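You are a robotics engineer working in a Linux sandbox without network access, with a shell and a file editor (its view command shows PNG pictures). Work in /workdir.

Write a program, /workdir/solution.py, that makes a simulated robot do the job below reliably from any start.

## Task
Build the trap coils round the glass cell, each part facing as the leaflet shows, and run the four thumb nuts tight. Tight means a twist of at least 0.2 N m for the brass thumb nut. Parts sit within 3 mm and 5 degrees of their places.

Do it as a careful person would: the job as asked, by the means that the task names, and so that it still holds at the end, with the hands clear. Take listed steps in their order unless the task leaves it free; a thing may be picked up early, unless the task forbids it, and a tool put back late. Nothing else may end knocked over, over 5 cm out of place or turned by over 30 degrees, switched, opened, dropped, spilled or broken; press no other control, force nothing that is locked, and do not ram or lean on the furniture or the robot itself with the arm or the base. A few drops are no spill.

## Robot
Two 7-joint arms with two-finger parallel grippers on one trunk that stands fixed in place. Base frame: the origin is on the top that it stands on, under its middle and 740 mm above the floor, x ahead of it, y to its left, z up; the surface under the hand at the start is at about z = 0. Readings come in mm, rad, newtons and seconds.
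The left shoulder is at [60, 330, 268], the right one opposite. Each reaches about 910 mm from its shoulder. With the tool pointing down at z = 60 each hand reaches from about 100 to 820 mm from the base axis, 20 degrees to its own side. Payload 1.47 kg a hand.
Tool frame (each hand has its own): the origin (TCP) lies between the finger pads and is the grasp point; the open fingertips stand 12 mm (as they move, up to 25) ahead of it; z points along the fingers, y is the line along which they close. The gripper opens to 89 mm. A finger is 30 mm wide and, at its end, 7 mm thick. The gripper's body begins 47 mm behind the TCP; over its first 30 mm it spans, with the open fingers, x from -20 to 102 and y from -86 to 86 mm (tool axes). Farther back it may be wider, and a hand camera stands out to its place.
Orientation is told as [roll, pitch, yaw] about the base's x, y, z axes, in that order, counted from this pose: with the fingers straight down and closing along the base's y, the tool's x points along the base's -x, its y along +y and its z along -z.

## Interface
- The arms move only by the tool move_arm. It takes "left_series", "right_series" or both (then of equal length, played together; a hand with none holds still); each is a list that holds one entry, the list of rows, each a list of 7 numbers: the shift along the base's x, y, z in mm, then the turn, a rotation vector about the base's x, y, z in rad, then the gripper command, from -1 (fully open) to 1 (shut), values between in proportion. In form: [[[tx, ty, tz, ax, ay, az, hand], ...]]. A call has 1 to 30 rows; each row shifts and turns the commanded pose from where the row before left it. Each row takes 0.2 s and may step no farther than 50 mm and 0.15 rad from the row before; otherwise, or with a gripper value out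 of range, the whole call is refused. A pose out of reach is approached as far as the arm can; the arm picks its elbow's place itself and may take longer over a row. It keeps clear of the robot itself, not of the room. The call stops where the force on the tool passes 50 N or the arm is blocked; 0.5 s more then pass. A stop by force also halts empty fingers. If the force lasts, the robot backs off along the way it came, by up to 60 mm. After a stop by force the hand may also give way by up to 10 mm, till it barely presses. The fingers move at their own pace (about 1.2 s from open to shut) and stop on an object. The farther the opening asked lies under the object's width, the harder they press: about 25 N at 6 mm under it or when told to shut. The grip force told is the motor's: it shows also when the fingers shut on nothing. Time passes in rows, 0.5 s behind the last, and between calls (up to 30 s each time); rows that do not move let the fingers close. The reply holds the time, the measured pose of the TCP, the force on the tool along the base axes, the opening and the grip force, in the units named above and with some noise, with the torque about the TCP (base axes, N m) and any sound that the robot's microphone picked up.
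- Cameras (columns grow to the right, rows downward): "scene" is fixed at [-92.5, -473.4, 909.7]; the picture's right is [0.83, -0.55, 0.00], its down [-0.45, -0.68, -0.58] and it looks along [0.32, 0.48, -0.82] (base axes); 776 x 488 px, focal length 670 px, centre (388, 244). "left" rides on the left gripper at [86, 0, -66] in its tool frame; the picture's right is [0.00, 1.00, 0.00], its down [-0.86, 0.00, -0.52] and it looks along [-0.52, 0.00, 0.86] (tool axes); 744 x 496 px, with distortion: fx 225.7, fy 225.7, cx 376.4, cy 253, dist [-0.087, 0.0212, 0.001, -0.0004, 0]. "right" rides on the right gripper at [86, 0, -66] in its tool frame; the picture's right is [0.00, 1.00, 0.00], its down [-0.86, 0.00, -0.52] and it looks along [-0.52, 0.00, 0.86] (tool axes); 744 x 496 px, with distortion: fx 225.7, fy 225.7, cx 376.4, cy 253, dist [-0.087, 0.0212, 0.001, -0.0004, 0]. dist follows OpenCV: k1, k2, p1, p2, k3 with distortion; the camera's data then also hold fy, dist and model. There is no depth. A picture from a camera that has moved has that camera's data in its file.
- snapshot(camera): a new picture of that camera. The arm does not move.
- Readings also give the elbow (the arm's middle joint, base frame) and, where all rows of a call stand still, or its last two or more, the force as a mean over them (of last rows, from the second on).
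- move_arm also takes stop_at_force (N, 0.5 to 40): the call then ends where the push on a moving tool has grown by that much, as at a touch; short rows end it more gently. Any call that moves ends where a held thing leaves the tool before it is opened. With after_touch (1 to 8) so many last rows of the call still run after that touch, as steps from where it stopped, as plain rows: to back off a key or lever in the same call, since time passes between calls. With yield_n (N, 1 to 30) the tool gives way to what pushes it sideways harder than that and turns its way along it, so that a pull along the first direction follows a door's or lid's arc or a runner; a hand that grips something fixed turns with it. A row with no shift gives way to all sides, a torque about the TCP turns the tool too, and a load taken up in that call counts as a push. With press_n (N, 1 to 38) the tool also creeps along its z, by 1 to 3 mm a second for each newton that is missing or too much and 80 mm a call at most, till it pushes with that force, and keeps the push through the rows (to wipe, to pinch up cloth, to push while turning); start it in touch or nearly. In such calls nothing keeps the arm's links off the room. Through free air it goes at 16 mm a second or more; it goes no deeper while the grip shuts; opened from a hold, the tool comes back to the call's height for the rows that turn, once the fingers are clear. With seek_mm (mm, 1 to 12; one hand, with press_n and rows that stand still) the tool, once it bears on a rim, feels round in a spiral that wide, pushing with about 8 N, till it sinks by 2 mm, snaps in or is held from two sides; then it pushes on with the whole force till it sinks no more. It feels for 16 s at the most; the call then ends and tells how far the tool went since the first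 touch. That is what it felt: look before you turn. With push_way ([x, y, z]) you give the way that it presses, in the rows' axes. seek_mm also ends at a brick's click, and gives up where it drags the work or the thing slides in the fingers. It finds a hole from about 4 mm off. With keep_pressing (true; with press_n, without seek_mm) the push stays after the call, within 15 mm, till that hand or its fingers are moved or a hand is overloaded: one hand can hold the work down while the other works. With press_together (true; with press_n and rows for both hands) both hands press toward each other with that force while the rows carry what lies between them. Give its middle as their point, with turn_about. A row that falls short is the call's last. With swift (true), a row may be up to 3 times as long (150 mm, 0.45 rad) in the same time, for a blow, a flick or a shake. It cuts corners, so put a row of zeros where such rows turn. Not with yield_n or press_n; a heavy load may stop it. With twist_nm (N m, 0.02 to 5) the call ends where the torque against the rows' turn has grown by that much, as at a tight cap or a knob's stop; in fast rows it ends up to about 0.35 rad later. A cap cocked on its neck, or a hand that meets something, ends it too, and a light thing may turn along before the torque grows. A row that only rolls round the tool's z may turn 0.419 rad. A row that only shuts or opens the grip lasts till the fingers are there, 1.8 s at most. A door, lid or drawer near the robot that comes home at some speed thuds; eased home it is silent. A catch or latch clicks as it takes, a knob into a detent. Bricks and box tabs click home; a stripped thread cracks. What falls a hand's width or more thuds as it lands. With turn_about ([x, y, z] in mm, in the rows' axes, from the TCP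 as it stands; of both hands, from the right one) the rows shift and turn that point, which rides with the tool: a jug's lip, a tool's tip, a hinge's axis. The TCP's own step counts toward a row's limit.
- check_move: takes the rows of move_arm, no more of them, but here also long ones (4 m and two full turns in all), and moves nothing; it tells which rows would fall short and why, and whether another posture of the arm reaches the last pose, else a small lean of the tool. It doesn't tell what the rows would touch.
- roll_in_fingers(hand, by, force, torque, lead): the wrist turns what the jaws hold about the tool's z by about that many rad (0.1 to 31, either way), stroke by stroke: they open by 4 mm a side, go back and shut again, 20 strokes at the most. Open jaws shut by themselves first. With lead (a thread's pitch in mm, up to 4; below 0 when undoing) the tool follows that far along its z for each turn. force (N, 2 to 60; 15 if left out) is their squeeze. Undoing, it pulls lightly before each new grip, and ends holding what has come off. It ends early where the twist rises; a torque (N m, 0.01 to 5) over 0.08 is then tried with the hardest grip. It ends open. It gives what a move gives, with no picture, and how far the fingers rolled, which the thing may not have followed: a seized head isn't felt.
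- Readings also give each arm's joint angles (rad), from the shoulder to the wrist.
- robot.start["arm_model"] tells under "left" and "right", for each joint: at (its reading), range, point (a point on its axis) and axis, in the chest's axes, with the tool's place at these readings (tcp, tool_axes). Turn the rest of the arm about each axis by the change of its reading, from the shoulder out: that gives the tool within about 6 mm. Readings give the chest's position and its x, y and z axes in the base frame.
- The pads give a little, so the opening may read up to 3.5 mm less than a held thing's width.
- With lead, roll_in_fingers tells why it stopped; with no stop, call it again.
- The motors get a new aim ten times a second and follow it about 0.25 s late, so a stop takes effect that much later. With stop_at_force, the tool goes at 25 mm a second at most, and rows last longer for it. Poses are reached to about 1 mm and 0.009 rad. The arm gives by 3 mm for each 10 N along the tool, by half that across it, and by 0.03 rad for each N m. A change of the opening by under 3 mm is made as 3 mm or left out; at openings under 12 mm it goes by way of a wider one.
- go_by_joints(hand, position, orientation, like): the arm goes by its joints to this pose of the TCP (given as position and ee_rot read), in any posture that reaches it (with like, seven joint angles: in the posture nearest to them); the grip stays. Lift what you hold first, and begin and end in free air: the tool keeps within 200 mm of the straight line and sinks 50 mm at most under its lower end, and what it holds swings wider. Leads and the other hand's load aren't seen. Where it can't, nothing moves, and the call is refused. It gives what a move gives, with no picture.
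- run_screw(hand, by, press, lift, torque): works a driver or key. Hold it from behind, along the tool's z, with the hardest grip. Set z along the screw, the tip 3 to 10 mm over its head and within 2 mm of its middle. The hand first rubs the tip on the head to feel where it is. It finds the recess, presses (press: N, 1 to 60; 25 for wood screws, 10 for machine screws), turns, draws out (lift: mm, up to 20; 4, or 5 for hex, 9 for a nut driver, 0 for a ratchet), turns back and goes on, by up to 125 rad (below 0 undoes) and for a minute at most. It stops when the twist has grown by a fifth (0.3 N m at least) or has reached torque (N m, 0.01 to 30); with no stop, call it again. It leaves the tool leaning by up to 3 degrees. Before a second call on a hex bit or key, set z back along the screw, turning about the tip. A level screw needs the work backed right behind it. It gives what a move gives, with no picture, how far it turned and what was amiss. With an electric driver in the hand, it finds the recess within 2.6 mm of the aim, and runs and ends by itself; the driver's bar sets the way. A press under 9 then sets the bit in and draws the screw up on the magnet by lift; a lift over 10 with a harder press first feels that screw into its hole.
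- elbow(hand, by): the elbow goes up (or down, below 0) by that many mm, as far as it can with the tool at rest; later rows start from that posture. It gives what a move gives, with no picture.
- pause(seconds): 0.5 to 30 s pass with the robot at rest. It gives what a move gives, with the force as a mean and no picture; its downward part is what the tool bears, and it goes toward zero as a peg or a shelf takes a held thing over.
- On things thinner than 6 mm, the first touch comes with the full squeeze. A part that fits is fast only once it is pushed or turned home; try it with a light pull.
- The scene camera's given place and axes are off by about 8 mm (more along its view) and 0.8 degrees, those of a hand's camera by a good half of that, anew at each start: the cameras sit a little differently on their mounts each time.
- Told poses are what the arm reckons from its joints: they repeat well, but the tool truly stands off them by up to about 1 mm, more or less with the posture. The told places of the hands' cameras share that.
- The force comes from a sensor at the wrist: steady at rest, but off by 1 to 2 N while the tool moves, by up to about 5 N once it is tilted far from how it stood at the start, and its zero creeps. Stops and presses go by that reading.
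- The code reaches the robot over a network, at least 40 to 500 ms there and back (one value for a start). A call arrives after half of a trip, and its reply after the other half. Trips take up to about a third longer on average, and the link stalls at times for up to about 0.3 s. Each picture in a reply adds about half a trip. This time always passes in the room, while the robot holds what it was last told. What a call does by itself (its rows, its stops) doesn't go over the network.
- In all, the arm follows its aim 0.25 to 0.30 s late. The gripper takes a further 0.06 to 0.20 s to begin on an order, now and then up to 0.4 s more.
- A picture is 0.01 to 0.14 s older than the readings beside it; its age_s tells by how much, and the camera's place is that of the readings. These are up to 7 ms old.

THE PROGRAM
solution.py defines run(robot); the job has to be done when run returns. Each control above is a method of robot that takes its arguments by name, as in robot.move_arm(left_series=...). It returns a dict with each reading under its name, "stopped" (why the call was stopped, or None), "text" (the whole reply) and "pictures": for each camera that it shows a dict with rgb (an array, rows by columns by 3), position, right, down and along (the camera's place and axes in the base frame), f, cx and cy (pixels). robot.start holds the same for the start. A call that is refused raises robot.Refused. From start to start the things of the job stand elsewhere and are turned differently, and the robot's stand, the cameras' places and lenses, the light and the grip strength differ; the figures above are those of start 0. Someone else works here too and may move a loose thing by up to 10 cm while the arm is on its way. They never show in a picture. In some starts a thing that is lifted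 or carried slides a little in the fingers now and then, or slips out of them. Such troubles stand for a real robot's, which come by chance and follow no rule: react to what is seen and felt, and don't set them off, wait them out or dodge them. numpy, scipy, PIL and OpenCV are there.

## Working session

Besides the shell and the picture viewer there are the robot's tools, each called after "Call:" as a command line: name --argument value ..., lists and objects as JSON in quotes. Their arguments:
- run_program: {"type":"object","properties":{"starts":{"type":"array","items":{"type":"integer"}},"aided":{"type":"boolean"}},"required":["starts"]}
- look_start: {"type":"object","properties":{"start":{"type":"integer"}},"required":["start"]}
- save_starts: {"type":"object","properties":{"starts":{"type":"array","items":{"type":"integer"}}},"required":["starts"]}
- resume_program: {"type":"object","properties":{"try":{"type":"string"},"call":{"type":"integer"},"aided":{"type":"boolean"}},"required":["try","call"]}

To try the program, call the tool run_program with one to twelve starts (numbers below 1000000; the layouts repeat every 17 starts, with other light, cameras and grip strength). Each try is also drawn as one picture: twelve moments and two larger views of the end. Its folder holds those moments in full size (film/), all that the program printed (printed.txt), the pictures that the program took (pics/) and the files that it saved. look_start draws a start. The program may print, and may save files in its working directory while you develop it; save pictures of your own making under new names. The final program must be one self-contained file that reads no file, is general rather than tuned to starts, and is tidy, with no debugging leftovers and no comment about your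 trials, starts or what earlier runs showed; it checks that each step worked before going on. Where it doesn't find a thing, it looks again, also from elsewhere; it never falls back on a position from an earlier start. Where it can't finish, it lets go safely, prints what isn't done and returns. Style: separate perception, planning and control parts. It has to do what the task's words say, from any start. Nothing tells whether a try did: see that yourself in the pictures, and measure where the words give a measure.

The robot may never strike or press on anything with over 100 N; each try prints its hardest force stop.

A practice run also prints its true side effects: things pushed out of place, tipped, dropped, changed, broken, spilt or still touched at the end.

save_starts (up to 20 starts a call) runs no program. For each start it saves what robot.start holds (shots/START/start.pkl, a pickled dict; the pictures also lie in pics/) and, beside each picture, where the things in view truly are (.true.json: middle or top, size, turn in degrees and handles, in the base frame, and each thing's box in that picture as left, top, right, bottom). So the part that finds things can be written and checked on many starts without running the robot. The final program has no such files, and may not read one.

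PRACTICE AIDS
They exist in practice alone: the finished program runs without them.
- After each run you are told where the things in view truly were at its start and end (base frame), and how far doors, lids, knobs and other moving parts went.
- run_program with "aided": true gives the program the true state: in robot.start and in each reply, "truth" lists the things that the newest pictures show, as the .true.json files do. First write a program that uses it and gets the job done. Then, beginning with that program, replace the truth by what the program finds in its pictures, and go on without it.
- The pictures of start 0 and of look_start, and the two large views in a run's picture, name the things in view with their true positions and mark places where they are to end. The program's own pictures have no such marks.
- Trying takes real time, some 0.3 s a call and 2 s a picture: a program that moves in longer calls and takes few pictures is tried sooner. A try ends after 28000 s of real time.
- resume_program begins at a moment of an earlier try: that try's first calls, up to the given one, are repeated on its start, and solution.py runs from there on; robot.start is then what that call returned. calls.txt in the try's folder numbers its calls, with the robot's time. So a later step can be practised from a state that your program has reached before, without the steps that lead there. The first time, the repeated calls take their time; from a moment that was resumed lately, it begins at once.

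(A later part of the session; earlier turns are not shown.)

```bash
cd /workdir; cat dev/p6.py
```

```text
# =============================================================================================
# Control: getting about and looking
# =============================================================================================

# Places of the left hand's TCP and its yaw for the first look; the right hand mirrors them.
SURVEY = [(400, 150, 0), (300, 110, 90), (280, 150, 180), (330, 480, 200), (330, 480, 270),
          (420, 450, -15)]
SURVEY_HEIGHT = 300.0


class Workplace:
    """The two hands and what they know of the table. One works while the other is parked."""

    def __init__(self, robot):
        self.hands = [Hand(robot, "left"), Hand(robot, "right")]
        self.scene = Scene()
        self.parked = []

    def rise(self, hand, height=TRAVEL_HEIGHT):
        lift = raised(hand.aim, hand.points(), height).t - hand.aim.t
        if lift[2] > 2:
            hand.shift(lift, step=20.0)

    def route(self, hand, goal, opening=None):
        points = hand.points(opening)
        return hand.arm.route(raised(hand.aim, points), hand.twist, goal, points,
                              Relief(self.scene.obstacles))

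    def travel(self, hand, goal, opening=None):
        """Goes straight up and then round to a goal at travel height."""
        self.use(hand)
        self.rise(hand)
        route = self.route(hand, goal, opening)
        if route is None:
            raise Setback(f"the {hand.name} hand has no clear way")
        hand.asked = opening or hand.asked
        if not hand.follow(route):
            raise Setback(f"the {hand.name} hand was stopped on its way")

    def park(self, hand):
        if hand not in self.parked:
            self.rise(hand)
            route = self.route(hand, hand.arm.tool_at([340, 0.66 * hand.arm.side, SURVEY_HEIGHT,
                                                       0, 0, math.pi]))
            if route is None or not hand.follow(route):
                raise Setback(f"the {hand.name} hand can't be parked")
            self.parked.append(hand)

    def use(self, hand):
        for other in self.hands:
            if other is not hand:
                self.park(other)
        self.parked = [other for other in self.parked if other is not hand]

    def views_from(self, hand, poses):
        """Pictures from those of the poses that the hand can get to."""
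        views = []
        for pose in poses:
            try:
                self.travel(hand, pose, None if hand.load else FULL_OPENING)
                views.append(hand.look())
            except Setback as setback:
                print(f"One view is left out: {setback}.")
        return views

    def overview(self, shift=0.0):
        views = []
        for hand in self.hands:
            side = hand.arm.side
            views += self.views_from(hand, [
                upright_tool(x + shift, side * (y + shift), SURVEY_HEIGHT, side * math.radians(yaw))
                for x, y, yaw in SURVEY])
        return views

    def poses_round(self, hand, spot, height, out, twists):
        """Upright poses round a spot, each that far out on its camera's side, or as near as may be."""
        relief, points = Relief(self.scene.obstacles), hand_points(FULL_OPENING, FULL_OPENING)
        bearing = hand.arm.polar(upright_tool(*spot, 0))[1]
        poses = []
        for twist in sorted(twists, reverse=hand.twist > math.pi):
            x, y, _ = spot - out * about_z(bearing + twist)[:, 0]
            polar = hand.arm.polar(upright_tool(x, y, height, bearing + twist))
            for inward, rise in product((0, 60, 120), (0, 60, 130)):
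                pose = hand.arm.tool_at(np.clip(polar + [-inward, 0, rise, 0, 0, 0],
                                                [200, -3, 0, 0, 0, 0.6], [600, 3, 400, 0, 0, 5.7]))
                if hand.arm.cost(pose.shifted(-15 * UP), points, relief) < 3:
                    poses.append(pose)
                    break
        return poses

    def survey(self):
        """Finds everything on the table, and how each camera sits on its hand."""
        for hand in self.hands:
            self.rise(hand, SURVEY_HEIGHT - 12)
        views = self.overview()
        rings = rough_rings(views)
        for hand in self.hands:
            calibrate(hand.camera, [view for view in views if view.camera is hand.camera],
                      [Thing(ring.kind, ring.pose) for ring in rings], [], (6, 4, 3, 2, 1.5, 1, 1))
        self.scene.search(views)
        if any(self.scene.missing(kind) for kind in STOCK):
            self.scene.search(views + self.overview(shift=-50.0))
        if self.scene.stand is None:
            raise Setback("the stand is not to be seen")
        for index, hand in enumerate(reversed(self.hands)):
            self.gauge(hand, [view for view in views if view.camera is hand.camera], index == 0)
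        self.scene.refine(views)

    def gauge(self, hand, views, first):
        """Refines a camera's mount from close over the stand, and agrees on the stand's place."""
        scene = self.scene
        poses = self.poses_round(hand, scene.stand.pose.t, 170.0, 0.0, (0.8, 2.4, 3.9, 5.5))
        close = self.views_from(hand, poses)
        marks = [Thing(thing.kind, thing.pose) for thing in scene.loose if thing.kind in RINGS]
        stand = Thing(STAND, scene.stand.pose)
        calibrate(hand.camera, views + close, marks + [stand], [], (2, 1.5, 1, 1))
        fit(stand, close or views, marks, ON_LEVEL, (1.5, 1))
        if first:
            scene.move_stand(stand.pose)
        elif flat_distance(stand.pose.t, scene.stand.pose.t) < 3:
            hand.camera.shift = scene.stand.pose.t - stand.pose.t
        hand.correct_readings(reading_offset(views + close) + hand.camera.shift)

    def look_round(self, spot):
        """Looks for the missing things round a spot, from three sides."""
        spot = np.array([spot[0], spot[1], 0.0])
        hand = min(self.hands, key=lambda hand: (flat_distance(hand.arm.shoulder, spot)
                                                 + 200 * (hand in self.parked)))
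        views = self.views_from(hand, self.poses_round(hand, spot, 220.0, 50.0, (1.1, 3.1, 5.2)))
        if views:
            self.scene.search(views, (spot[0] - 220, spot[0] + 220, spot[1] - 220, spot[1] + 220))

    def find(self, kind):
        """The loose parts of a kind. Whatever has gone from its place is looked for first."""
        scene = self.scene
        for thing in [thing for thing in scene.last_seen if thing not in scene.sought]:
            if scene.missing(thing.kind):
                scene.sought.append(thing)
                self.look_round(thing.middle)
        for shift in (0.0, -50.0):
            if not scene.of(kind):
                scene.search(self.overview(shift))
        return scene.of(kind)


# =============================================================================================
# Control: the job
# =============================================================================================

LOOK_HEIGHT = 75.0
NUT_PITCH = 1.0
NUT_TORQUE = 0.3
NUT_RUN = (NUT_RESTING - NUT_TIGHT) / NUT_PITCH * TURN
ATTEMPTS = 8
# Offsets at which a part that has landed on a rim is tried again.
FEELERS = [np.zeros(3)] + [radius * about_z(k * TURN / ways)[:, 0]
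                           for radius, ways in ((1.3, 6), (2.5, 9)) for k in range(ways)]


def key_points(kind):
    """The points of a part that have to meet the rods or the cradle."""
    if kind in RINGS:
        return np.array([(x, y, 0.0) for x, y in RODS])
    return np.array([(0, -23, 0), (0, 23, 0)] if kind is CELL else [(0, 0, 0)], float)


def sits(part, seat):
    """Whether a part is on its seat. A nut may be anywhere along its thread."""
    off = part.pose.t - seat.t
    below = NUT_RESTING - NUT_TIGHT if part.kind is NUT else 0.0
    turned = part.pose.tilt if part.kind in ROUND else np.linalg.norm(spin_of(part.pose.R @ seat.R.T))
    return math.hypot(off[0], off[1], max(off[2], -off[2] - below, 0)) < 3 and turned < 0.085


class Builder:
    """Goes through the leaflet's steps and checks each one."""

    def __init__(self, robot):
        self.robot, self.place = robot, Workplace(robot)
        self.scene, self.hands = self.place.scene, self.place.hands
        self.tight = []

    def planner(self, kind):
        return Planner([hand.arm for hand in self.hands], self.scene, kind)

    def hand_of(self, arm):
        return next(hand for hand in self.hands if hand.arm is arm)

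    def build(self):
        self.place.survey()
        for step in STEPS:
            self.persist(self.mount, step)
        for nut in self.scene.mounted[-len(RODS):]:
            self.persist(self.tighten, nut)
            self.tight.append(nut)

    def undone(self):
        mounting = [f"mounting a {step.kind.name}" for step in STEPS[len(self.scene.mounted):]]
        return mounting + [f"making sure that {len(RODS) - len(self.tight)} of the nuts are tight"]

    def persist(self, action, subject):
        """Repeats an action till it tells that it is done."""
        for _ in range(ATTEMPTS):
            try:
                self.free_hands()
                if action(subject):
                    return
            except (Setback, self.robot.Refused) as setback:
                print(f"{subject.kind.name.capitalize()}: {setback}.")
        raise Setback(f"all attempts with a {subject.kind.name} failed")

    def mount(self, step):
        """Takes a part for this step. Tells whether it went to its seat."""
        things = self.place.find(step.kind)
        if not things:
            raise Setback("none is to be seen")
        move = self.choose(things, step)
        hand = self.hand_of(move.arm)
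        self.take(hand, move)
        if not move.seats:
            self.set_down(hand, move.put)
            return False
        self.insert(hand, step, self.present(hand, step, move.put))
        if step.kind is NUT:
            self.run_down(hand, self.scene.stand.pose.apply(step.seat.t))
        self.let_go(hand, JAWS[step.kind].opening)
        self.confirm(hand, step)
        return True

    def choose(self, things, step):
        """The best move for which there are clear routes and which the robot says it can make."""
        planner, opening = self.planner(step.kind), JAWS[step.kind].opening
        for _ in range(15):
            move = planner.best_move(things, self.scene.stand.pose @ step.seat)
            if move is None:
                break
            hand = self.hand_of(move.arm)
            self.place.use(hand)
            self.place.rise(hand)
            laden = np.vstack([planner.points, move.hold.local(step.kind.points)])
            lifted = raised(move.pick, laden)
            fetch = self.place.route(hand, raised(move.pick, planner.points), opening)
            bring = fetch and hand.arm.route(lifted, math.pi, raised(move.put, laden), laden,
                                             Relief(self.scene.besides(move.thing)))
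            if not bring:
                hand.arm.failures.append(move.pick)
                continue
            fetch, bring = thinned(fetch, 12) + [move.pick, lifted], thinned(bring, 12) + [move.put]
            reached = hand.reach(fetch + bring, opening)
            if reached == len(fetch + bring):
                return move
            hand.arm.failures.append(move.pick if reached < len(fetch) + len(bring) / 2 else move.put)
        raise Setback("there is no way to take it")

    def take(self, hand, move):
        """Looks at the part once more from close by, and takes it."""
        thing = move.thing
        try:
            pick = self.approach(hand, move)
            self.close_on(hand, thing, pick)
        except Setback:
            if thing in self.scene.loose or self.scene.losses(thing):
                hand.arm.failures.append(move.pick)
            raise
        self.scene.loose.remove(thing)
        held = hand.tool.inverse() @ thing.pose
        held.t[1] = move.hold.inverse().t[1]
        hand.load = Thing(thing.kind, held)
        self.place.rise(hand)
        self.check_grip(hand)

    def approach(self, hand, move):
        """Goes over the part and looks. Gives the tool's pose for taking it."""
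        thing, jaws = move.thing, JAWS[move.thing.kind]
        points = hand_points(jaws.opening, jaws.width)
        self.place.travel(hand, raised(move.pick, points), jaws.opening)
        if not hand.lower(raised(move.pick, points, max(LOOK_HEIGHT, thing.top + 15)).t[2]):
            self.scene.lose(thing)
            raise Setback("something is in the hand's way")
        thing.pose = move.pick @ move.hold.inverse()
        self.scene.review(hand.look(), thing)
        if any(lost not in self.scene.sought for lost in self.scene.last_seen):
            raise Setback("things are no longer where they were")
        pick = thing.pose @ move.hold
        if not hand.arm.clearance(pick, points, Relief(self.scene.besides(thing))):
            raise Setback("there is no room for the fingers")
        return pick

    def close_on(self, hand, thing, pick):
        jaws = JAWS[thing.kind]
        tips = np.array([(x, 0, fingertip(jaws.width)) for x in (-15, 15)])
        hand.settle(raised(pick, hand_points(jaws.opening, jaws.width), thing.top + 3), tips, 0.4)
        if hand.lower(pick.t[2] + 3):
            hand.lower(pick.t[2], step=1.5)
        if hand.tool.t[2] > pick.t[2] + 2:
            self.scene.lose(thing)
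            raise Setback("the fingers came down on something")
        hand.grip(0.0)
        if abs(hand.opening - jaws.width) > 5:
            hand.grip(jaws.opening)
            self.scene.lose(thing)
            raise Setback("the fingers didn't close on it")

    def check_grip(self, hand):
        if hand.load is not None and not hand.holding:
            self.scene.last_seen.append(resting(hand.load.kind, hand.carried.middle, 0, 0, 0))
            hand.load = None
            raise Setback("it slipped out of the fingers")

    def carry(self, hand, put):
        """Brings the load over that pose and measures how it lies in the fingers."""
        try:
            self.place.travel(hand, raised(put, hand.points()))
        finally:
            self.check_grip(hand)
        view = hand.look()
        self.check_grip(hand)
        depth = 0.1 if hand.load.kind in ROUND else 2.0
        part, quality = refit(hand.carried, [view], [], (2, 0.3, depth, 0.003, 0.003, 0.03),
                              (10, 1, 10, 0.03, 0.3, 0.1), hand.tool.R)
        if quality > POOR_MATCH:
            hand.load.pose = hand.tool.inverse() @ part.pose
        return view, quality

    def present(self, hand, step, put):
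        """Holds the load over its seat and measures both. Gives the tool's pose for seating it."""
        view, quality = self.carry(hand, put)
        scene, jaws = self.scene, JAWS[step.kind]
        stand, shown = refit(scene.stand, [view], scene.things + [hand.carried],
                             (0.06, 0.06, 0, 0, 0, 0.001), (10, 10, 0, 0, 0, 0.1))
        if shown > POOR_MATCH:
            scene.move_stand(stand.pose)
        seat = scene.stand.pose @ step.seat
        put = aligned(hand.tool, hand.load, seat)
        if (quality < POOR_MATCH or not mountable(step.kind, hand.load.pose.inverse())
                or not hand.arm.clearance(put, hand_points(jaws.opening, jaws.width),
                                          Relief(scene.obstacles, spared=seat.t), -0.5)):
            raise Setback("it has shifted in the fingers")
        return put

    def insert(self, hand, step, put):
        """Feels the load onto the rods or into the cradle, and slides it down to its seat."""
        keys = hand.load.pose.apply(key_points(step.kind))
        seated = put.t[2]
        entry = seated + step.entry - step.seat.t[2]
        for offset in FEELERS:
            hand.settle(put.shifted(offset + (entry + 3 - seated) * UP), keys)
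            self.check_grip(hand)
            hand.lower(max(entry - 6, seated - 2), step=1.5, force=4.0)
            self.check_grip(hand)
            if hand.tool.t[2] < entry - 1.3:
                break
            hand.shift(4 * UP)
        else:
            raise Setback("it doesn't go on")
        for _ in range(4):
            if hand.tool.t[2] > seated + 6:
                hand.lower(seated + 4, force=7.0)
            if seated + 1.2 < hand.tool.t[2] <= seated + 8:
                hand.lower(seated - 2, step=1.5, force=4.0)
            if hand.tool.t[2] < seated + 2.5 or not hand.holding:
                return
            hand.shift(np.append(np.clip(0.15 * hand.force[:2], -1, 1), 2.0))
        if hand.tool.t[2] > min(seated + 12, entry - 4):
            raise Setback("it sticks on its way down")

    def run_down(self, hand, foot):
        """Screws down the nut between the jaws, whose underside is at foot.

        Tells how far it was turned and whether it got tight.
        """
        rolled = 0.0
        while rolled < 1.8 * NUT_RUN:
            more, tight = hand.roll(2 * TURN, NUT_TORQUE, NUT_PITCH)
            rolled += more
            if tight or hand.stopped or more < 1:
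                return rolled, tight
            height = max(foot[2] - NUT_PITCH * rolled / TURN, NUT_TIGHT)
            hand.settle(on_nut(foot[0], foot[1], height, hand.tool.yaw + math.pi), [(0, 0, 20)])
        return rolled, False

    def let_go(self, hand, opening):
        hand.grip(opening)
        hand.load = None
        self.place.rise(hand)

    def inspect(self, hand, part, good):
        """Measures a part that the hand has just left, from more sides if it doesn't seem good."""
        hand.shift(25 * UP)
        views, others = [hand.look()], self.scene.besides(part)
        spreads = (1, 1, 3 if part.kind is NUT else 0.3, 0, 0, 0.02), (5, 5, 10, 0.1, 0.1, 0.1)
        seen, quality = refit(part, views, others, *spreads)
        if quality < FAIR_MATCH or not good(seen):
            poses = self.place.poses_round(hand, part.pose.t * [1, 1, 0], 190.0, 30.0, (1.1, 3.1, 5.2))
            seen, quality = refit(part, views + self.place.views_from(hand, poses), others, *spreads)
        return seen, quality

    def confirm(self, hand, step):
        """Checks in a picture that the part sits on its seat."""
        seat = self.scene.stand.pose @ step.seat
        guess = Thing(step.kind, Pose((*seat.t[:2], NUT_TIGHT)) if step.kind is NUT else seat)
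        part, quality = self.inspect(hand, guess, lambda seen: sits(seen, seat))
        if quality < NO_MATCH:
            self.scene.last_seen.append(resting(step.kind, part.middle, 0, 0, 0))
            raise Setback("it is not on its seat")
        if not sits(part, seat):
            self.scene.loose.append(part)
            raise Setback("it doesn't sit right")
        if step.kind is NUT:
            guess.pose.t[2] = max(part.pose.t[2], NUT_TIGHT)
        self.scene.mounted.append(guess)

    def tighten(self, nut):
        """Tries a nut once more, now that all are on. Tells whether it is down and tight."""
        way = self.planner(NUT).best_reach(nut)
        if way is None:
            raise Setback("there is no way to get at it")
        hand, tool = self.hand_of(way[0]), way[1]
        opening = JAWS[NUT].opening
        try:
            self.place.travel(hand, raised(tool, hand.points(opening)), opening)
        except Setback:
            hand.arm.failures.append(tool)
            raise
        hand.settle(tool.shifted(12 * UP), [(0, 0, 20)])
        if not hand.lower(tool.t[2], step=1.5):
            raise Setback("the fingers came down on something")
        _, tight = self.run_down(hand, nut.pose.t)
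        self.let_go(hand, opening)
        nut.pose.t[2] = NUT_TIGHT
        seen, quality = self.inspect(hand, nut, lambda seen: seen.pose.t[2] < NUT_TIGHT + 2)
        nut.pose.t[2] = max(seen.pose.t[2], NUT_TIGHT)
        return tight and quality > NO_MATCH and nut.pose.t[2] < NUT_TIGHT + 2.5

    def set_down(self, hand, put):
        """Stands the load on the table and lets it go."""
        kind = hand.load.kind
        spot = put @ hand.load.pose
        spot = Pose(spot.t * [1, 1, 0], about_z(spot.yaw))
        self.carry(hand, put)
        put = aligned(hand.tool, hand.load, spot)
        hand.follow([raised(put, hand.points())])
        if hand.lower(put.t[2] + 8):
            hand.lower(put.t[2] - 4, step=1.5, force=3.0)
        self.check_grip(hand)
        self.scene.loose.append(resting(kind, hand.carried.middle, 0, spot.yaw, 0))
        self.let_go(hand, JAWS[kind].opening)

    def free_hands(self):
        """Puts down on a bare spot whatever a hand still holds."""
        for hand in self.hands:
            self.check_grip(hand)
            if hand.load is not None:
                self.place.rise(hand)
                planner, relief = self.planner(hand.load.kind), Relief(self.scene.obstacles)
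                puts = planner.relays(hand.arm, hand.load.pose.inverse().shifted(3 * UP),
                                      planner.bare_spots(hand.tool.t, relief), relief)
                if not puts:
                    raise Setback("there is no place to put it down")
                hand.arm.failures.append(puts[0][1])
                self.set_down(hand, puts[0][1])

    def stand_back(self):
        """Leaves the hands empty and clear of the work, whatever has gone before."""
        with suppress(Setback, self.robot.Refused):
            self.free_hands()
        for hand in sorted(self.hands, key=lambda hand: hand in self.place.parked):
            with suppress(Setback, self.robot.Refused):
                if hand.holding:
                    hand.lower(hand.tool.t[2] - hand.carried.points[:, 2].min() - 4, force=4.0)
                    self.let_go(hand, JAWS[hand.load.kind].opening)
                self.place.park(hand)


def run(robot):
    builder = Builder(robot)
    try:
        builder.build()
        print("The trap coils are built and the four thumb nuts are tight.")
    except (Setback, robot.Refused) as reason:
        print(f"Not finished, since {reason}. Not done: {', '.join(builder.undone())}.")
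    finally:
        builder.stand_back()
```

```bash
cd /workdir; cat dev/dbg.py; cat dev/lv.py; cat dev/build.sh; ls dev runs
```

```text
# ---- debug hooks (development only)
import pickle, time, functools, sys, os, resource
np.set_printoptions(precision=2, suppress=True, linewidth=200)
_LOG = open('log.txt', 'w'); _ST = {'clock': 0.0, 'n': 0, 'calls': 0, 'truth': None}
def _say(*a): print(f"{_ST['clock']:7.1f} c{_ST['calls']}", *a, file=_LOG, flush=True)
def _wrap(cls, name, after=None, before=None):
    f = getattr(cls, name) if cls else globals()[name]
    @functools.wraps(f)
    def g(*a, **k):
        b = before(*a, **k) if before else None
        r = f(*a, **k)
        if after: after(r, b, *a, **k)
        return r
    setattr(cls, name, g) if cls else globals().__setitem__(name, g)
_print = print
def print(*a, **k):
    if 'file' not in k: _say('PRINT', *a); a = (f"{_ST['clock']:.0f}",) + a
    _print(*a, **k)
class _Robot:
    def __init__(s, r): s.r = r; s.start = r.start; s.Refused = r.Refused
    def __getattr__(s, n):
        def call(**k):
            try: rep = getattr(s.r, n)(**k)
            except s.r.Refused as e: _say('REFUSED', n, e); raise
            _ST['calls'] += 1; _ST['clock'] = rep.get('clock', _ST['clock']); _ST['rep'] = rep
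            if n == 'snapshot': _ST['pic'] = rep['pictures'][k['camera']]; _ST['truth'] = rep.get('truth')
            if n == 'check_move' and any('fall' in x for x in rep): _say('CHECK', [v[:150] for x, v in rep.items() if 'fall' in x])
            if n != 'snapshot' and n != 'check_move':
                odd = {x: v for x, v in rep.items() if ('reach' in x or not x.startswith(('left', 'right', 'chest', 'stopped'))) and x not in ('arm_model', 'truth', 'clock', 'text', 'pictures', 'taken', 'fingers rolled', 'strokes') and not (x.startswith('touch') and 'stop_at_force' in k)}
                st = rep.get('stopped')
                if odd or (st and not ('stop_at_force' in k and 'touch' in st) and 'torque asked' not in st): _say('  ODD', n, st, odd)
            return rep
        return call
def _state(h): return f"{h.name[0]} p{h.tool.t} F{h.force} w{h.opening} tw{h.twist:.2f}" + (' STOP' if h.stopped else '')
def _look(v, b, h):
    p = dict(_ST['pic']); p['rgb'] = cv2.imencode('.png', p['rgb'])[1]; v.index = _ST['n']; _ST['n'] += 1
    os.makedirs('views', exist_ok=True)
    sc = _ST['b'].scene
    pickle.dump(dict(pic=p, name=h.name, tool=(h.tool.t, h.tool.R), opening=h.opening, corr=(h.camera.correction.t, h.camera.correction.R), shift=h.camera.shift,
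                     load=h.load and (h.load.kind.name, h.load.pose.t, h.load.pose.R), loose=[(t.kind.name, t.pose.t, t.pose.R) for t in sc.loose],
                     mounted=[(t.kind.name, t.pose.t, t.pose.R) for t in sc.mounted], truth=_ST['truth'], clock=_ST['clock']), open(f'views/{v.index}.pkl', 'wb'))
    _say(f'  view {v.index}', _state(h))
_wrap(Hand, 'look', _look)
_wrap(Hand, 'lower', lambda r, b, h, z, **k: _say(f'  lower {z:.1f}', _state(h)))
_wrap(Hand, 'grip', lambda r, b, h, w: _say(f'  grip {w}', _state(h)))
_wrap(Hand, 'roll', lambda r, b, h, *a: _say('  roll', r, _state(h), 'tilt', round(math.pi - h.tool.tilt, 3)))
_wrap(Hand, 'settle', lambda r, b, h, goal, keys, *a: _say('  settle', _ST['calls'] - b, f"miss {np.hypot(*(goal.apply(keys) - h.tool.apply(keys)).T[:2]).max():.2f}", _state(h)), lambda *a: _ST['calls'])
def _refit(r, b, thing, views, others, tight, loose, axes=None):
    ax = thing.pose.R if axes is None else axes
    _say(f'  refit {sys._getframe(2).f_code.co_name} {thing.kind.name} q{r[1]:.2f} d{(r[0].pose.t - thing.pose.t) @ ax} r{spin_of(r[0].pose.R @ thing.pose.R.T) @ ax * 1000}')
_wrap(None, 'refit', _refit)
def _review(r, b, sc, view, target):
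    _say('  review', ' | '.join(f"{'*' if t is target else ''}{t.kind.name} {'LOST' if t not in sc.loose else (t.middle - m)[:2]} q{match(t, [view], sc.things)[0]:.2f}" for t, m in b if flat_distance(m, target.middle) < 160))
_wrap(Scene, 'review', _review, lambda sc, *a: [(t, t.middle) for t in sc.loose if t.kind in JAWS])
def _search(r, b, sc, views, *a):
    _say('SEARCH', [v.index for v in views], 'MISSING', [k.name for k in STOCK if sc.missing(k)], ' | '.join(f"{t.kind.name} {t.middle.round()} t{math.degrees(t.pose.tilt):.0f}" for t in sc.loose if t not in b))
_wrap(Scene, 'search', _search, lambda sc, *a: list(sc.loose))
_wrap(Workplace, 'gauge', lambda r, b, w, h, *a: _say('GAUGE', h.name, h.camera.correction.t, spin_of(h.camera.correction.R) * 1000, 'shift', h.camera.shift, 'offset', h.offset, 'stand', w.scene.stand.pose.t, math.degrees(w.scene.stand.pose.yaw)))
_wrap(Builder, 'choose', lambda m, b, *a: _say('MOVE', m.thing.kind.name, m.thing.middle, 'arm', m.arm.side, 'seat' if m.seats else f'relay {m.put.t}', 'lean', round(180 - math.degrees(m.pick.tilt)), round(180 - math.degrees(m.put.tilt)), f'twist {m.arm.polar(m.pick)[5]:.1f} {m.arm.polar(m.put)[5]:.1f} D{m.arm.stretch(m.pick):.0f}'))
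_wrap(Builder, 'insert', None, lambda b, h, step, put: _say(f'INSERT {step.kind.name} seated {put.t} entry {put.t[2] + step.entry - step.seat.t[2]:.1f}'))
_wrap(Builder, 'run_down', lambda r, b, *a: _say('RUNDOWN', sys._getframe(2).f_code.co_name, r))
_wrap(Builder, '__init__', lambda r, b, s, robot: _ST.update(b=s))
import fcntl, ctypes, gc
def _lock(*a, **k):
    f = open('/tmp/heavy.lock' + str(os.getpid() % 2), 'w'); fcntl.flock(f, fcntl.LOCK_EX); return f
def _unlock(r, f, *a, **k):
    gc.collect()
    try: ctypes.CDLL(None).malloc_trim(0)
    except Exception: pass
    f.close()
_wrap(Scene, 'search', _unlock, _lock); _wrap(None, 'rough_rings', _unlock, _lock)
_run = run
def run(robot):
    cv2.setNumThreads(1)
    _run(_Robot(robot))
    _say('END cpu', round(time.process_time()), 'rss', resource.getrusage(resource.RUSAGE_SELF).ru_maxrss // 1024)
import sys,time,pickle,glob,re,os
exec(''.join(open(f'/workdir/dev/p{i}.py').read() for i in (1,2,3,4)))
from cam import save,tile
np.set_printoptions(precision=2,suppress=True,linewidth=170)
K={k.name:k for k in (*STOCK,ROBOT_BODY)}
NAME={'coil stand':(STAND,(0,-21,-57)),'copper cooling plate':(PLATE,(6.2,0,-4)),'red coil':(RED_COIL,(-4.2,0,-9.5)),'blue coil':(BLUE_COIL,(-4.2,0,-9.5)),'glass vacuum cell':(CELL,(0,35.5,-22)),'black spacer':(SPACER,(0,0,-29)),'brass thumb nut':(NUT,(0,0,-7.5)),'peg board':(BOARD,(0,0,-12))}
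def truths(T):
    out=[]
    for t in T or []:
        if t['name'] in NAME:
            k,o=NAME[t['name']]; R=about_z(math.radians(t['yaw'])); th=Thing(k,Pose(np.array(t['centre'])+R@o,R)); th.tilt=t['tilt']; th.raw=t; out.append(th)
    return out
def folder(s): return s if isinstance(s,str) else sorted(glob.glob(f'/workdir/runs/*_start{s}'))[-1]
def nviews(s): return len(glob.glob(folder(s)+'/views/*.pkl'))
def raw(s,i): return pickle.load(open(f'{folder(s)}/views/{i}.pkl','rb'))
_cams={}
def cams(s):
    if s not in _cams:
        c={}
        for i in range(nviews(s)-1,-1,-1):
            d=raw(s,i)
            if d['name'] not in c:
                c[d['name']]=k=Camera(); k.correction=Pose(*d['corr']); k.shift=d['shift']
            if len(c)==2: break
        _cams[s]=c
    return _cams[s]
def lv(s,i):
    d=raw(s,i); p=dict(d['pic']); p['rgb']=cv2.imdecode(p['rgb'],1)
    v=View(p,cams(s)[d['name']],Pose(*d['tool']),d['opening']); v.raw=p['rgb']; v.index=i; v.name=d['name']; v.clock=d.get('clock')
    mk=lambda x: Thing(K[x[0]],Pose(x[1],x[2]))
    v.loose=[mk(x) for x in d['loose']]; v.mounted=[mk(x) for x in d['mounted']]; v.load=d['load'] and mk(d['load']); v.truth=truths(d.get('truth'))
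    v.carried=v.load and Thing(v.load.kind,v.tool@v.load.pose)
    return v
def overlay(v,things,centre,half=60,k=4,others=(),gain=1.0,gamma=1.0):
    u=v.project(centre); im=cv2.warpAffine((255*np.clip(v.raw/255*gain,0,1)**gamma).astype(np.uint8),np.array([[k,0,k*(half-u[0])],[0,k,k*(half-u[1])]]),(int(2*half*k),int(2*half*k)),flags=cv2.INTER_CUBIC)
    for t in things:
        P,_,_=outline(t,v,others,False)
        for p in v.project(P): cv2.circle(im,(int(round(k*(p[0]-u[0]+half))),int(round(k*(p[1]-u[1]+half)))),1,(0,255,0),-1)
    return im
def show(ims,n): save('/workdir/pics/t.png',tile(ims,n))
def of(things,kind,near=None):
    c=[t for t in things if t.kind is kind]
    return None if not c else c[0] if near is None else min(c,key=lambda t:np.linalg.norm(t.middle-near))
#!/bin/sh
# usage: build.sh [extra files]; no argument gives the clean solution
cd /workdir/dev; (for i in 1 2 3 4 5 6; do cat p$i.py; [ $i = 6 ] || echo; done; for f in "$@"; do cat $f; done) > ../solution.py; python3 -m py_compile ../solution.py && rm -rf ../__pycache__ && wc -l ../solution.py
run 019: first 12-start aided run of the fixed pipeline (failures list, tighten pass, confirm)
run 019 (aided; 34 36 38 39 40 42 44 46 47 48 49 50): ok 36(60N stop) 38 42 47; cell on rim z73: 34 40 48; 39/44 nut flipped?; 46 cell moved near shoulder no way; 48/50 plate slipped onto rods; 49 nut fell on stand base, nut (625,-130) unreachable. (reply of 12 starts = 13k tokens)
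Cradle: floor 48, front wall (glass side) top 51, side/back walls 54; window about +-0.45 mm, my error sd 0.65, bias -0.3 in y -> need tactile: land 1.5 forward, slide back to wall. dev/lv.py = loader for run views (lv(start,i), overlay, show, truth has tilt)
dev:
all1.sh
base.py
build.sh
c1.py
cam.py
data.py
dbg.py
e1.py
e2.py
e3.py
fit0.py
lv.py
m1.py
m2.py
m3.py
p1.py
p2.py
p3.py
p4.py
p5.py
p6.py
sol_014.py
t1.py
t2.py
t3.py
t4.py
t5.py
t6.py
t7.py
t8.py
v1.py
v2.py

runs:
002_start4
003_start4
004_start15
005_start4
006_start4
007_start4
008_start4
009_start4
010_start4
011_start0
011_start13
011_start16
011_start9
012_start1
012_start10
012_start11
012_start12
012_start14
012_start2
012_start3
012_start4
012_start5
012_start6
012_start7
012_start8
013_start4
014_start17
014_start21
014_start30
015_start0
016_start0
017_start4
018_start4
019_start34
019_start36
019_start38
019_start39
019_start40
019_start42
019_start44
019_start46
019_start47
019_start48
019_start49
019_start50
```

```bash
cd /workdir/runs; for s in 34 36 38 39 40 42 44 46 47 48 49 50; do echo "== $s"; grep -E "PRINT" 019_start$s/log.txt | cut -c1-170 | head -20; done
```

```text
== 34
 1695.1 c617 PRINT The trap coils are built and the four thumb nuts are tight.
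== 36
  971.3 c441 PRINT Thumb nut: the fingers didn't close on it.
  981.4 c446 PRINT One view is left out: the right hand was stopped on its way.
  985.8 c447 PRINT One view is left out: the right hand was stopped on its way.
 1574.0 c562 PRINT The trap coils are built and the four thumb nuts are tight.
== 38
  235.9 c128 PRINT Glass cell: things are no longer where they were.
  463.2 c269 PRINT Spacer: the fingers came down on something.
 1104.5 c459 PRINT Thumb nut: it slipped out of the fingers.
 1365.9 c526 PRINT Thumb nut: it slipped out of the fingers.
 1826.9 c637 PRINT The trap coils are built and the four thumb nuts are tight.
== 39
  234.7 c132 PRINT Glass cell: things are no longer where they were.
  392.1 c255 PRINT Glass cell: it doesn't go on.
  561.7 c393 PRINT Glass cell: it doesn't go on.
  901.0 c628 PRINT Blue coil: it slipped out of the fingers.
  980.4 c674 PRINT Copper plate: it slipped out of the fingers.
 1492.1 c803 PRINT Thumb nut: it slipped out of the fingers.
 1565.4 c845 PRINT Thumb nut: it has shifted in the fingers.
 1565.4 c845 PRINT Thumb nut: there is no place to put it down.
 1565.4 c845 PRINT Thumb nut: there is no place to put it down.
 1565.4 c845 PRINT Thumb nut: there is no place to put it down.
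 1565.4 c845 PRINT Thumb nut: there is no place to put it down.
 1565.4 c845 PRINT Thumb nut: there is no place to put it down.
 1565.4 c845 PRINT Not finished, since all attempts with a thumb nut failed. Not done: mounting a thumb nut, mounting a thumb nut, making sure that 4 of the nuts are tigh
== 40
  502.9 c248 PRINT Spacer: the fingers came down on something.
 1795.5 c563 PRINT The trap coils are built and the four thumb nuts are tight.
== 42
  176.4 c102 PRINT Red coil: the fingers didn't close on it.
  229.8 c136 PRINT Red coil: things are no longer where they were.
 1742.8 c703 PRINT The trap coils are built and the four thumb nuts are tight.
== 44
  397.3 c218 PRINT Spacer: it slipped out of the fingers.
  837.7 c382 PRINT Thumb nut: it slipped out of the fingers.
 1370.5 c511 PRINT Thumb nut: it has shifted in the fingers.
 1370.5 c511 PRINT Thumb nut: there is no place to put it down.
 1370.5 c511 PRINT Thumb nut: there is no place to put it down.
 1370.5 c511 PRINT Thumb nut: there is no place to put it down.
 1370.5 c511 PRINT Thumb nut: there is no place to put it down.
 1370.5 c511 PRINT Thumb nut: there is no place to put it down.
 1370.5 c511 PRINT Thumb nut: there is no place to put it down.
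 1370.5 c511 PRINT Not finished, since all attempts with a thumb nut failed. Not done: mounting a thumb nut, making sure that 4 of the nuts are tight.
== 46
  208.9 c121 PRINT Glass cell: things are no longer where they were.
  223.4 c146 PRINT Glass cell: there is no way to take it.
  223.4 c161 PRINT Glass cell: there is no way to take it.
  223.4 c176 PRINT Glass cell: there is no way to take it.
  223.4 c191 PRINT Glass cell: there is no way to take it.
  223.4 c206 PRINT Glass cell: there is no way to take it.
  223.4 c221 PRINT Glass cell: there is no way to take it.
  223.4 c236 PRINT Glass cell: there is no way to take it.
  223.4 c236 PRINT Not finished, since all attempts with a glass cell failed. Not done: mounting a glass cell, mounting a spacer, mounting a spacer, mounting a spacer, mo
== 47
  244.7 c137 PRINT Glass cell: it sticks on its way down.
  269.2 c151 PRINT Glass cell: things are no longer where they were.
  329.1 c190 PRINT Glass cell: it sticks on its way down.
 2010.3 c637 PRINT The trap coils are built and the four thumb nuts are tight.
== 48
  319.9 c209 PRINT Red coil: it doesn't go on.
  550.7 c371 PRINT Glass cell: it doesn't go on.
  970.8 c609 PRINT Copper plate: the fingers didn't close on it.
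 1016.4 c631 PRINT Copper plate: it slipped out of the fingers.
 1176.9 c716 PRINT Copper plate: none is to be seen.
 1323.8 c792 PRINT Copper plate: none is to be seen.
 1471.1 c868 PRINT Copper plate: none is to be seen.
 1619.7 c944 PRINT Copper plate: none is to be seen.
 1766.8 c1020 PRINT Copper plate: none is to be seen.
 1914.3 c1096 PRINT Copper plate: none is to be seen.
 1914.3 c1096 PRINT Not finished, since all attempts with a copper plate failed. Not done: mounting a copper plate, mounting a thumb nut, mounting a thumb nut, mounting a
== 49
  253.6 c114 PRINT Copper plate: it slipped out of the fingers.
  527.7 c256 PRINT Spacer: it sticks on its way down.
  849.7 c446 PRINT Spacer: it doesn't go on.
 1110.2 c585 PRINT Thumb nut: it is not on its seat.
 1364.9 c639 PRINT Thumb nut: something is in the hand's way.
 1679.4 c724 PRINT Thumb nut: there is no way to take it.
 1679.4 c724 PRINT Thumb nut: there is no way to take it.
 1679.4 c724 PRINT Thumb nut: there is no way to take it.
 1679.4 c724 PRINT Thumb nut: there is no way to take it.
 1679.4 c724 PRINT Thumb nut: there is no way to take it.
 1679.4 c724 PRINT Thumb nut: there is no way to take it.
 1679.4 c724 PRINT Thumb nut: there is no way to take it.
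 1679.4 c724 PRINT Thumb nut: there is no way to take it.
 1679.4 c724 PRINT Not finished, since all attempts with a thumb nut failed. Not done: mounting a thumb nut, mounting a thumb nut, making sure that 4 of the nuts are tigh
== 50
  151.2 c76 PRINT Copper plate: it slipped out of the fingers.
  190.9 c98 PRINT Copper plate: it slipped out of the fingers.
  258.2 c139 PRINT Copper plate: it sticks on its way down.
  322.7 c177 PRINT Copper plate: it sticks on its way down.
  387.5 c213 PRINT Copper plate: it sticks on its way down.
  458.1 c252 PRINT Copper plate: it sticks on its way down.
  519.3 c285 PRINT Copper plate: it sticks on its way down.
  582.7 c323 PRINT Copper plate: it sticks on its way down.
  582.7 c323 PRINT Not finished, since all attempts with a copper plate failed. Not done: mounting a copper plate, mounting a red coil, mounting a glass cell, mounting a 
```

```bash
cd /workdir/runs; for s in 34 36 38 40 42 47; do echo "== $s"; grep -E "RUNDOWN" 019_start$s/log.txt | cut -c1-90 | tr '\n' ';'; echo; tail -1 019_start$s/log.txt; done; grep -n -B12 -A8 "left out" 019_start36/log.txt | cut -c1-260
```

```text
== 34
  860.9 c431 RUNDOWN mount (37.995, True); 1090.0 c474 RUNDOWN mount (37.873, True); 1331.4 c514 RUNDOWN mount (40.944, True); 1585.6 c570 RUNDOWN mount (38.239, True); 1610.4 c580 RUNDOWN tighten (0.401, True); 1634.7 c590 RUNDOWN tighten (0.175, True); 1668.8 c603 RUNDOWN tighten (0.279, True); 1690.8 c612 RUNDOWN tighten (0.017, True);
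 1698.7 c618 END cpu 36 rss 339
== 36
  744.5 c386 RUNDOWN mount (38.483, True);  947.9 c423 RUNDOWN mount (37.0, True); 1204.5 c479 RUNDOWN mount (39.566, True); 1406.9 c510 RUNDOWN mount (37.89, True); 1431.4 c522 RUNDOWN tighten (0.017, True); 1513.8 c534 RUNDOWN tighten (7.418, True); 1536.7 c543 RUNDOWN tighten (0.017, True); 1570.0 c557 RUNDOWN tighten (0.367, True);
 1578.2 c563 END cpu 30 rss 337
== 38
  835.4 c409 RUNDOWN mount (38.344, True); 1082.1 c443 RUNDOWN mount (42.131, True); 1334.6 c505 RUNDOWN mount (38.065, True); 1626.2 c586 RUNDOWN mount (37.89, True); 1681.5 c597 RUNDOWN tighten (3.84, True); 1707.9 c606 RUNDOWN tighten (0.716, True); 1796.2 c621 RUNDOWN tighten (7.383, True); 1822.8 c632 RUNDOWN tighten (0.017, True);
 1832.5 c638 END cpu 36 rss 340
== 40
  911.4 c376 RUNDOWN mount (38.169, True); 1120.4 c407 RUNDOWN mount (37.454, True); 1385.7 c459 RUNDOWN mount (38.414, True); 1647.6 c512 RUNDOWN mount (38.169, True); 1695.8 c522 RUNDOWN tighten (2.67, True); 1735.8 c537 RUNDOWN tighten (0.017, True); 1765.3 c549 RUNDOWN tighten (0.017, True); 1790.2 c558 RUNDOWN tighten (0.017, True);
 1800.9 c564 END cpu 39 rss 340
== 42
  818.0 c459 RUNDOWN mount (37.715, True); 1059.2 c506 RUNDOWN mount (40.665, True); 1319.8 c569 RUNDOWN mount (40.874, True); 1585.7 c643 RUNDOWN mount (37.715, True); 1618.4 c656 RUNDOWN tighten (0.349, True); 1658.2 c670 RUNDOWN tighten (1.641, True); 1702.5 c680 RUNDOWN tighten (1.85, True); 1738.9 c698 RUNDOWN tighten (0.367, True);
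 1748.7 c704 END cpu 37 rss 345
== 47
  907.5 c444 RUNDOWN mount (37.733, True); 1114.6 c479 RUNDOWN mount (37.873, True); 1360.0 c514 RUNDOWN mount (42.864000000000004, True); 1611.6 c573 RUNDOWN mount (38.065, True); 1634.7 c582 RUNDOWN tighten (0.297, True); 1873.8 c607 RUNDOWN tighten (31.94, True); 1929.1 c619 RUNDOWN tighten (3.229, True); 2006.7 c632 RUNDOWN tighten (7.4, True);
 2016.8 c638 END cpu 48 rss 342
265-  951.3 c429 MOVE thumb nut [ 600.96 -389.25    7.5 ] arm -1 seat lean 0 0 twist 3.3 3.1 D468
266-  959.2 c431   lower 99.8 r p[ 601.21 -389.2   100.1 ] F[-0.2 -0.3  0.1] w38.3 tw3.27
267-  960.0 c433   view 55 r p[ 601.21 -389.2   100.4 ] F[-0.3 -0.3 -0.1] w38.3 tw3.27
268-  960.0 c433   review *thumb nut [-0.32 -0.03] q0.75
269-  966.2 c437   settle 4 miss 0.18 r p[ 600.61 -389.2    43.5 ] F[-0.4 -0.4  0. ] w38.3 tw3.27
270-  967.5 c438   lower 31.3 r p[ 600.31 -389.5    31.1 ] F[-0.2 -0.3  0.2] w38.3 tw3.27
271-  968.5 c439   lower 28.3 r p[ 600.51 -389.4    28.7 ] F[-0.2 -0.5  0. ] w38.3 tw3.27
272-  969.9 c440   grip 0.0 r p[ 600.41 -389.4    28.6 ] F[-0.2 -0.4  0. ] w0.0 tw3.27
273-  971.3 c441   grip 37.0 r p[ 600.31 -389.4    28.5 ] F[-0.2 -0.5  0.1] w37.0 tw3.27
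274-  971.3 c441 PRINT Thumb nut: the fingers didn't close on it.
275-  977.6 c445   view 56 r p[ 581.81 -343.    220.2 ] F[-0.2 -0.4 -0.2] w88.4 tw5.09
276-  981.4 c446   ODD move_arm stopped in row 15 (right hand): the force on the tool passed its limit at 60 N (the readings are from after the stop); the commanded pose is now the measured one {'stops so far': '1, the hardest at 60 N'}
277:  981.4 c446 PRINT One view is left out: the right hand was stopped on its way.
278-  985.8 c447   ODD move_arm None {'stops so far': '1, the hardest at 60 N'}
279:  985.8 c447 PRINT One view is left out: the right hand was stopped on its way.
280-  985.8 c447 SEARCH [56] MISSING [] thumb nut [ 530. -321.    8.] t0
281-  985.8 c448 MOVE thumb nut [ 530.19 -320.84    7.5 ] arm -1 seat lean 0 0 twist 3.1 3.1 D394
282-  990.2 c449   ODD move_arm None {'stops so far': '1, the hardest at 60 N'}
283-  993.2 c450   ODD move_arm None {'stops so far': '1, the hardest at 60 N'}
284-  993.2 c450   lower 99.8 r p[ 530.41 -320.4    99.4 ] F[-0.4 -0.3  0.2] w37.3 tw3.14
285-  994.0 c451   ODD move_arm None {'stops so far': '1, the hardest at 60 N'}
286-  994.0 c452   view 57 r p[ 530.51 -320.4    99.8 ] F[-0.3 -0.4  0.2] w37.3 tw3.14
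287-  994.0 c452   review *thumb nut [ 0.22 -0.48] q0.78
```

```bash
cd /workdir/runs; awk '/RUNDOWN mount/{n++} n>=4' 019_start47/log.txt | grep -v ODD | cut -c1-220 | head -90
```

```text
 1611.6 c573 RUNDOWN mount (38.065, True)
 1612.4 c574   grip 37.0 l p[369.16  79.42 134.2 ] F[0.2 0.  0.5] w38.4 tw2.38
 1615.2 c578   view 72 l p[369.06  79.42 184.8 ] F[ 0.1 -0.1  0.4] w38.4 tw2.36
 1615.2 c578   refit inspect thumb nut q0.67 d[ 0.23  0.01 -0.17] r[ 0.  0. -0.]
 1618.8 c580   settle 1 miss 0.29 l p[387.76 157.22 146.8 ] F[0.2 0.  0.5] w38.4 tw3.05
 1621.1 c581   lower 134.8 l p[387.96 157.12 135.1 ] F[ 0.6 -0.3  0.5] w38.4 tw3.05
 1634.7 c582   roll (0.297, True) l p[388.06 157.12 135.  ] F[0.4 0.  0.6] w39.6 tw2.64 STOP tilt 0.005
 1634.7 c582 RUNDOWN tighten (0.297, True)
 1636.1 c583   grip 37.0 l p[388.06 157.12 135.  ] F[ 0.3 -0.2  0.6] w36.3 tw2.64
 1638.9 c587   view 73 l p[388.06 157.12 184.  ] F[ 0.3 -0.1  0.4] w36.3 tw2.63
 1638.9 c587   refit inspect thumb nut q0.75 d[-0.12  0.08 -0.05] r[ 0.  0. -0.]
 1653.4 c594   settle 5 miss 0.25 r p[446.77  59.89 146.4 ] F[-0.3  0.4 -0.2] w38.1 tw3.05
 1655.7 c595   lower 134.8 r p[446.07  60.19 134.  ] F[-0.2  0.4 -0.1] w38.1 tw3.05
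 1717.0 c596   roll (12.235, False) r p[445.57  59.29 132.  ] F[ 0.   0.5 -0.2] w39.3 tw0.08 tilt 0.007
 1719.9 c599   settle 3 miss 0.29 r p[446.47  60.09 134.7 ] F[-0.2  0.6 -0.2] w39.3 tw0.08
 1780.4 c600   roll (7.697, False) r p[446.27  60.39 132.7 ] F[-0.2  0.6  0.1] w38.4 tw2.49 tilt 0.003
 1784.4 c604   settle 4 miss 0.29 r p[446.37  60.39 134.7 ] F[-0.2  0.7  0.1] w38.4 tw2.49
 1851.2 c605   roll (11.711, False) r p[446.47  60.19 133.8 ] F[ 0.2  0.5 -0.1] w38.1 tw0.08 tilt 0.004
 1852.0 c606   settle 1 miss 0.12 r p[446.47  60.19 134.8 ] F[0.  0.5 0.2] w38.1 tw0.08
 1873.8 c607   roll (0.297, True) r p[446.97  60.59 134.6 ] F[-0.2  0.6  0. ] w39.6 tw2.58 STOP tilt 0.0
 1873.8 c607 RUNDOWN tighten (31.94, True)
 1875.2 c608   grip 37.0 r p[446.97  60.59 134.6 ] F[-0.3  0.7  0. ] w36.3 tw2.58
 1878.0 c612   view 74 r p[446.37  60.09 184.2 ] F[-0.1  0.6 -0.1] w36.3 tw2.54
 1878.0 c612   refit inspect thumb nut q0.59 d[-0.02  0.3   0.37] r[0. 0. 0.]
 1891.0 c617   settle 3 miss 0.10 l p[465.86 137.92 146.5 ] F[0.2 0.1 0.4] w36.3 tw3.07
 1893.4 c618   lower 134.8 l p[465.66 138.12 134.6 ] F[0.2 0.3 0.5] w36.3 tw3.07
 1929.1 c619   roll (3.229, True) l p[466.06 138.12 133.4 ] F[0.4 0.3 0.5] w38.4 tw3.92 STOP tilt 0.01
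 1929.1 c619 RUNDOWN tighten (3.229, True)
 1930.0 c620   grip 37.0 l p[465.96 138.12 133.4 ] F[0.3 0.2 0.5] w38.4 tw3.92
 1933.5 c624   view 75 l p[465.46 137.42 184.3 ] F[0.4 0.2 0.8] w38.4 tw3.91
 1933.5 c624   refit inspect thumb nut q0.67 d[ 0.04  0.04 -0.11] r[0. 0. 0.]
 1941.9 c630   settle 5 miss 0.29 l p[368.96  79.02 146.7 ] F[0.4 0.2 0.5] w38.4 tw3.00
 1944.1 c631   lower 134.8 l p[368.96  79.42 134.5 ] F[0.2 0.2 0.7] w38.4 tw3.01
 2006.7 c632   roll (7.4, True) l p[368.96  79.32 132.6 ] F[-0.1  0.2  0.6] w38.4 tw5.44 STOP tilt 0.007
 2006.7 c632 RUNDOWN tighten (7.4, True)
 2007.5 c633   grip 37.0 l p[368.96  79.32 132.6 ] F[0.  0.2 0.7] w38.4 tw5.44
 2010.3 c637   view 76 l p[369.26  80.02 184.  ] F[0.2 0.2 0.5] w38.4 tw5.40
 2010.3 c637   refit inspect thumb nut q0.75 d[-0.01 -0.13  0.03] r[0. 0. 0.]
 2010.3 c637 PRINT The trap coils are built and the four thumb nuts are tight.
 2016.8 c638 END cpu 48 rss 342
```

```bash
cd /workdir/runs; cat 019_start47/printed.txt | tail -40; ls 019_start47; grep -n "" 019_start47/calls.txt | sed -n '585,612p' | cut -c1-250
```

```text
245 Glass cell: it sticks on its way down.
269 Glass cell: things are no longer where they were.
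329 Glass cell: it sticks on its way down.
2010 The trap coils are built and the four thumb nuts are tight.
calls.txt
film
film.png
log.txt
pics
printed.txt
solution.py
views
585:585 1638.0 s move_arm
586:586 1638.9 s move_arm
587:587 1639.0 s snapshot
588:588 1643.1 s move_arm
589:589 1648.0 s move_arm
590:590 1649.2 s move_arm
591:591 1650.3 s move_arm
592:592 1651.3 s move_arm
593:593 1652.4 s move_arm
594:594 1653.4 s move_arm
595:595 1655.7 s move_arm
596:596 1717.0 s roll_in_fingers
597:597 1717.8 s move_arm
598:598 1718.9 s move_arm
599:599 1719.9 s move_arm
600:600 1780.4 s roll_in_fingers
601:601 1781.2 s move_arm
602:602 1782.3 s move_arm
603:603 1783.4 s move_arm
604:604 1784.4 s move_arm
605:605 1851.2 s roll_in_fingers
606:606 1852.0 s move_arm
607:607 1873.8 s roll_in_fingers
608:608 1875.2 s move_arm
609:609 1876.3 s move_arm
610:610 1877.1 s move_arm
611:611 1878.0 s move_arm
612:612 1878.1 s snapshot
```

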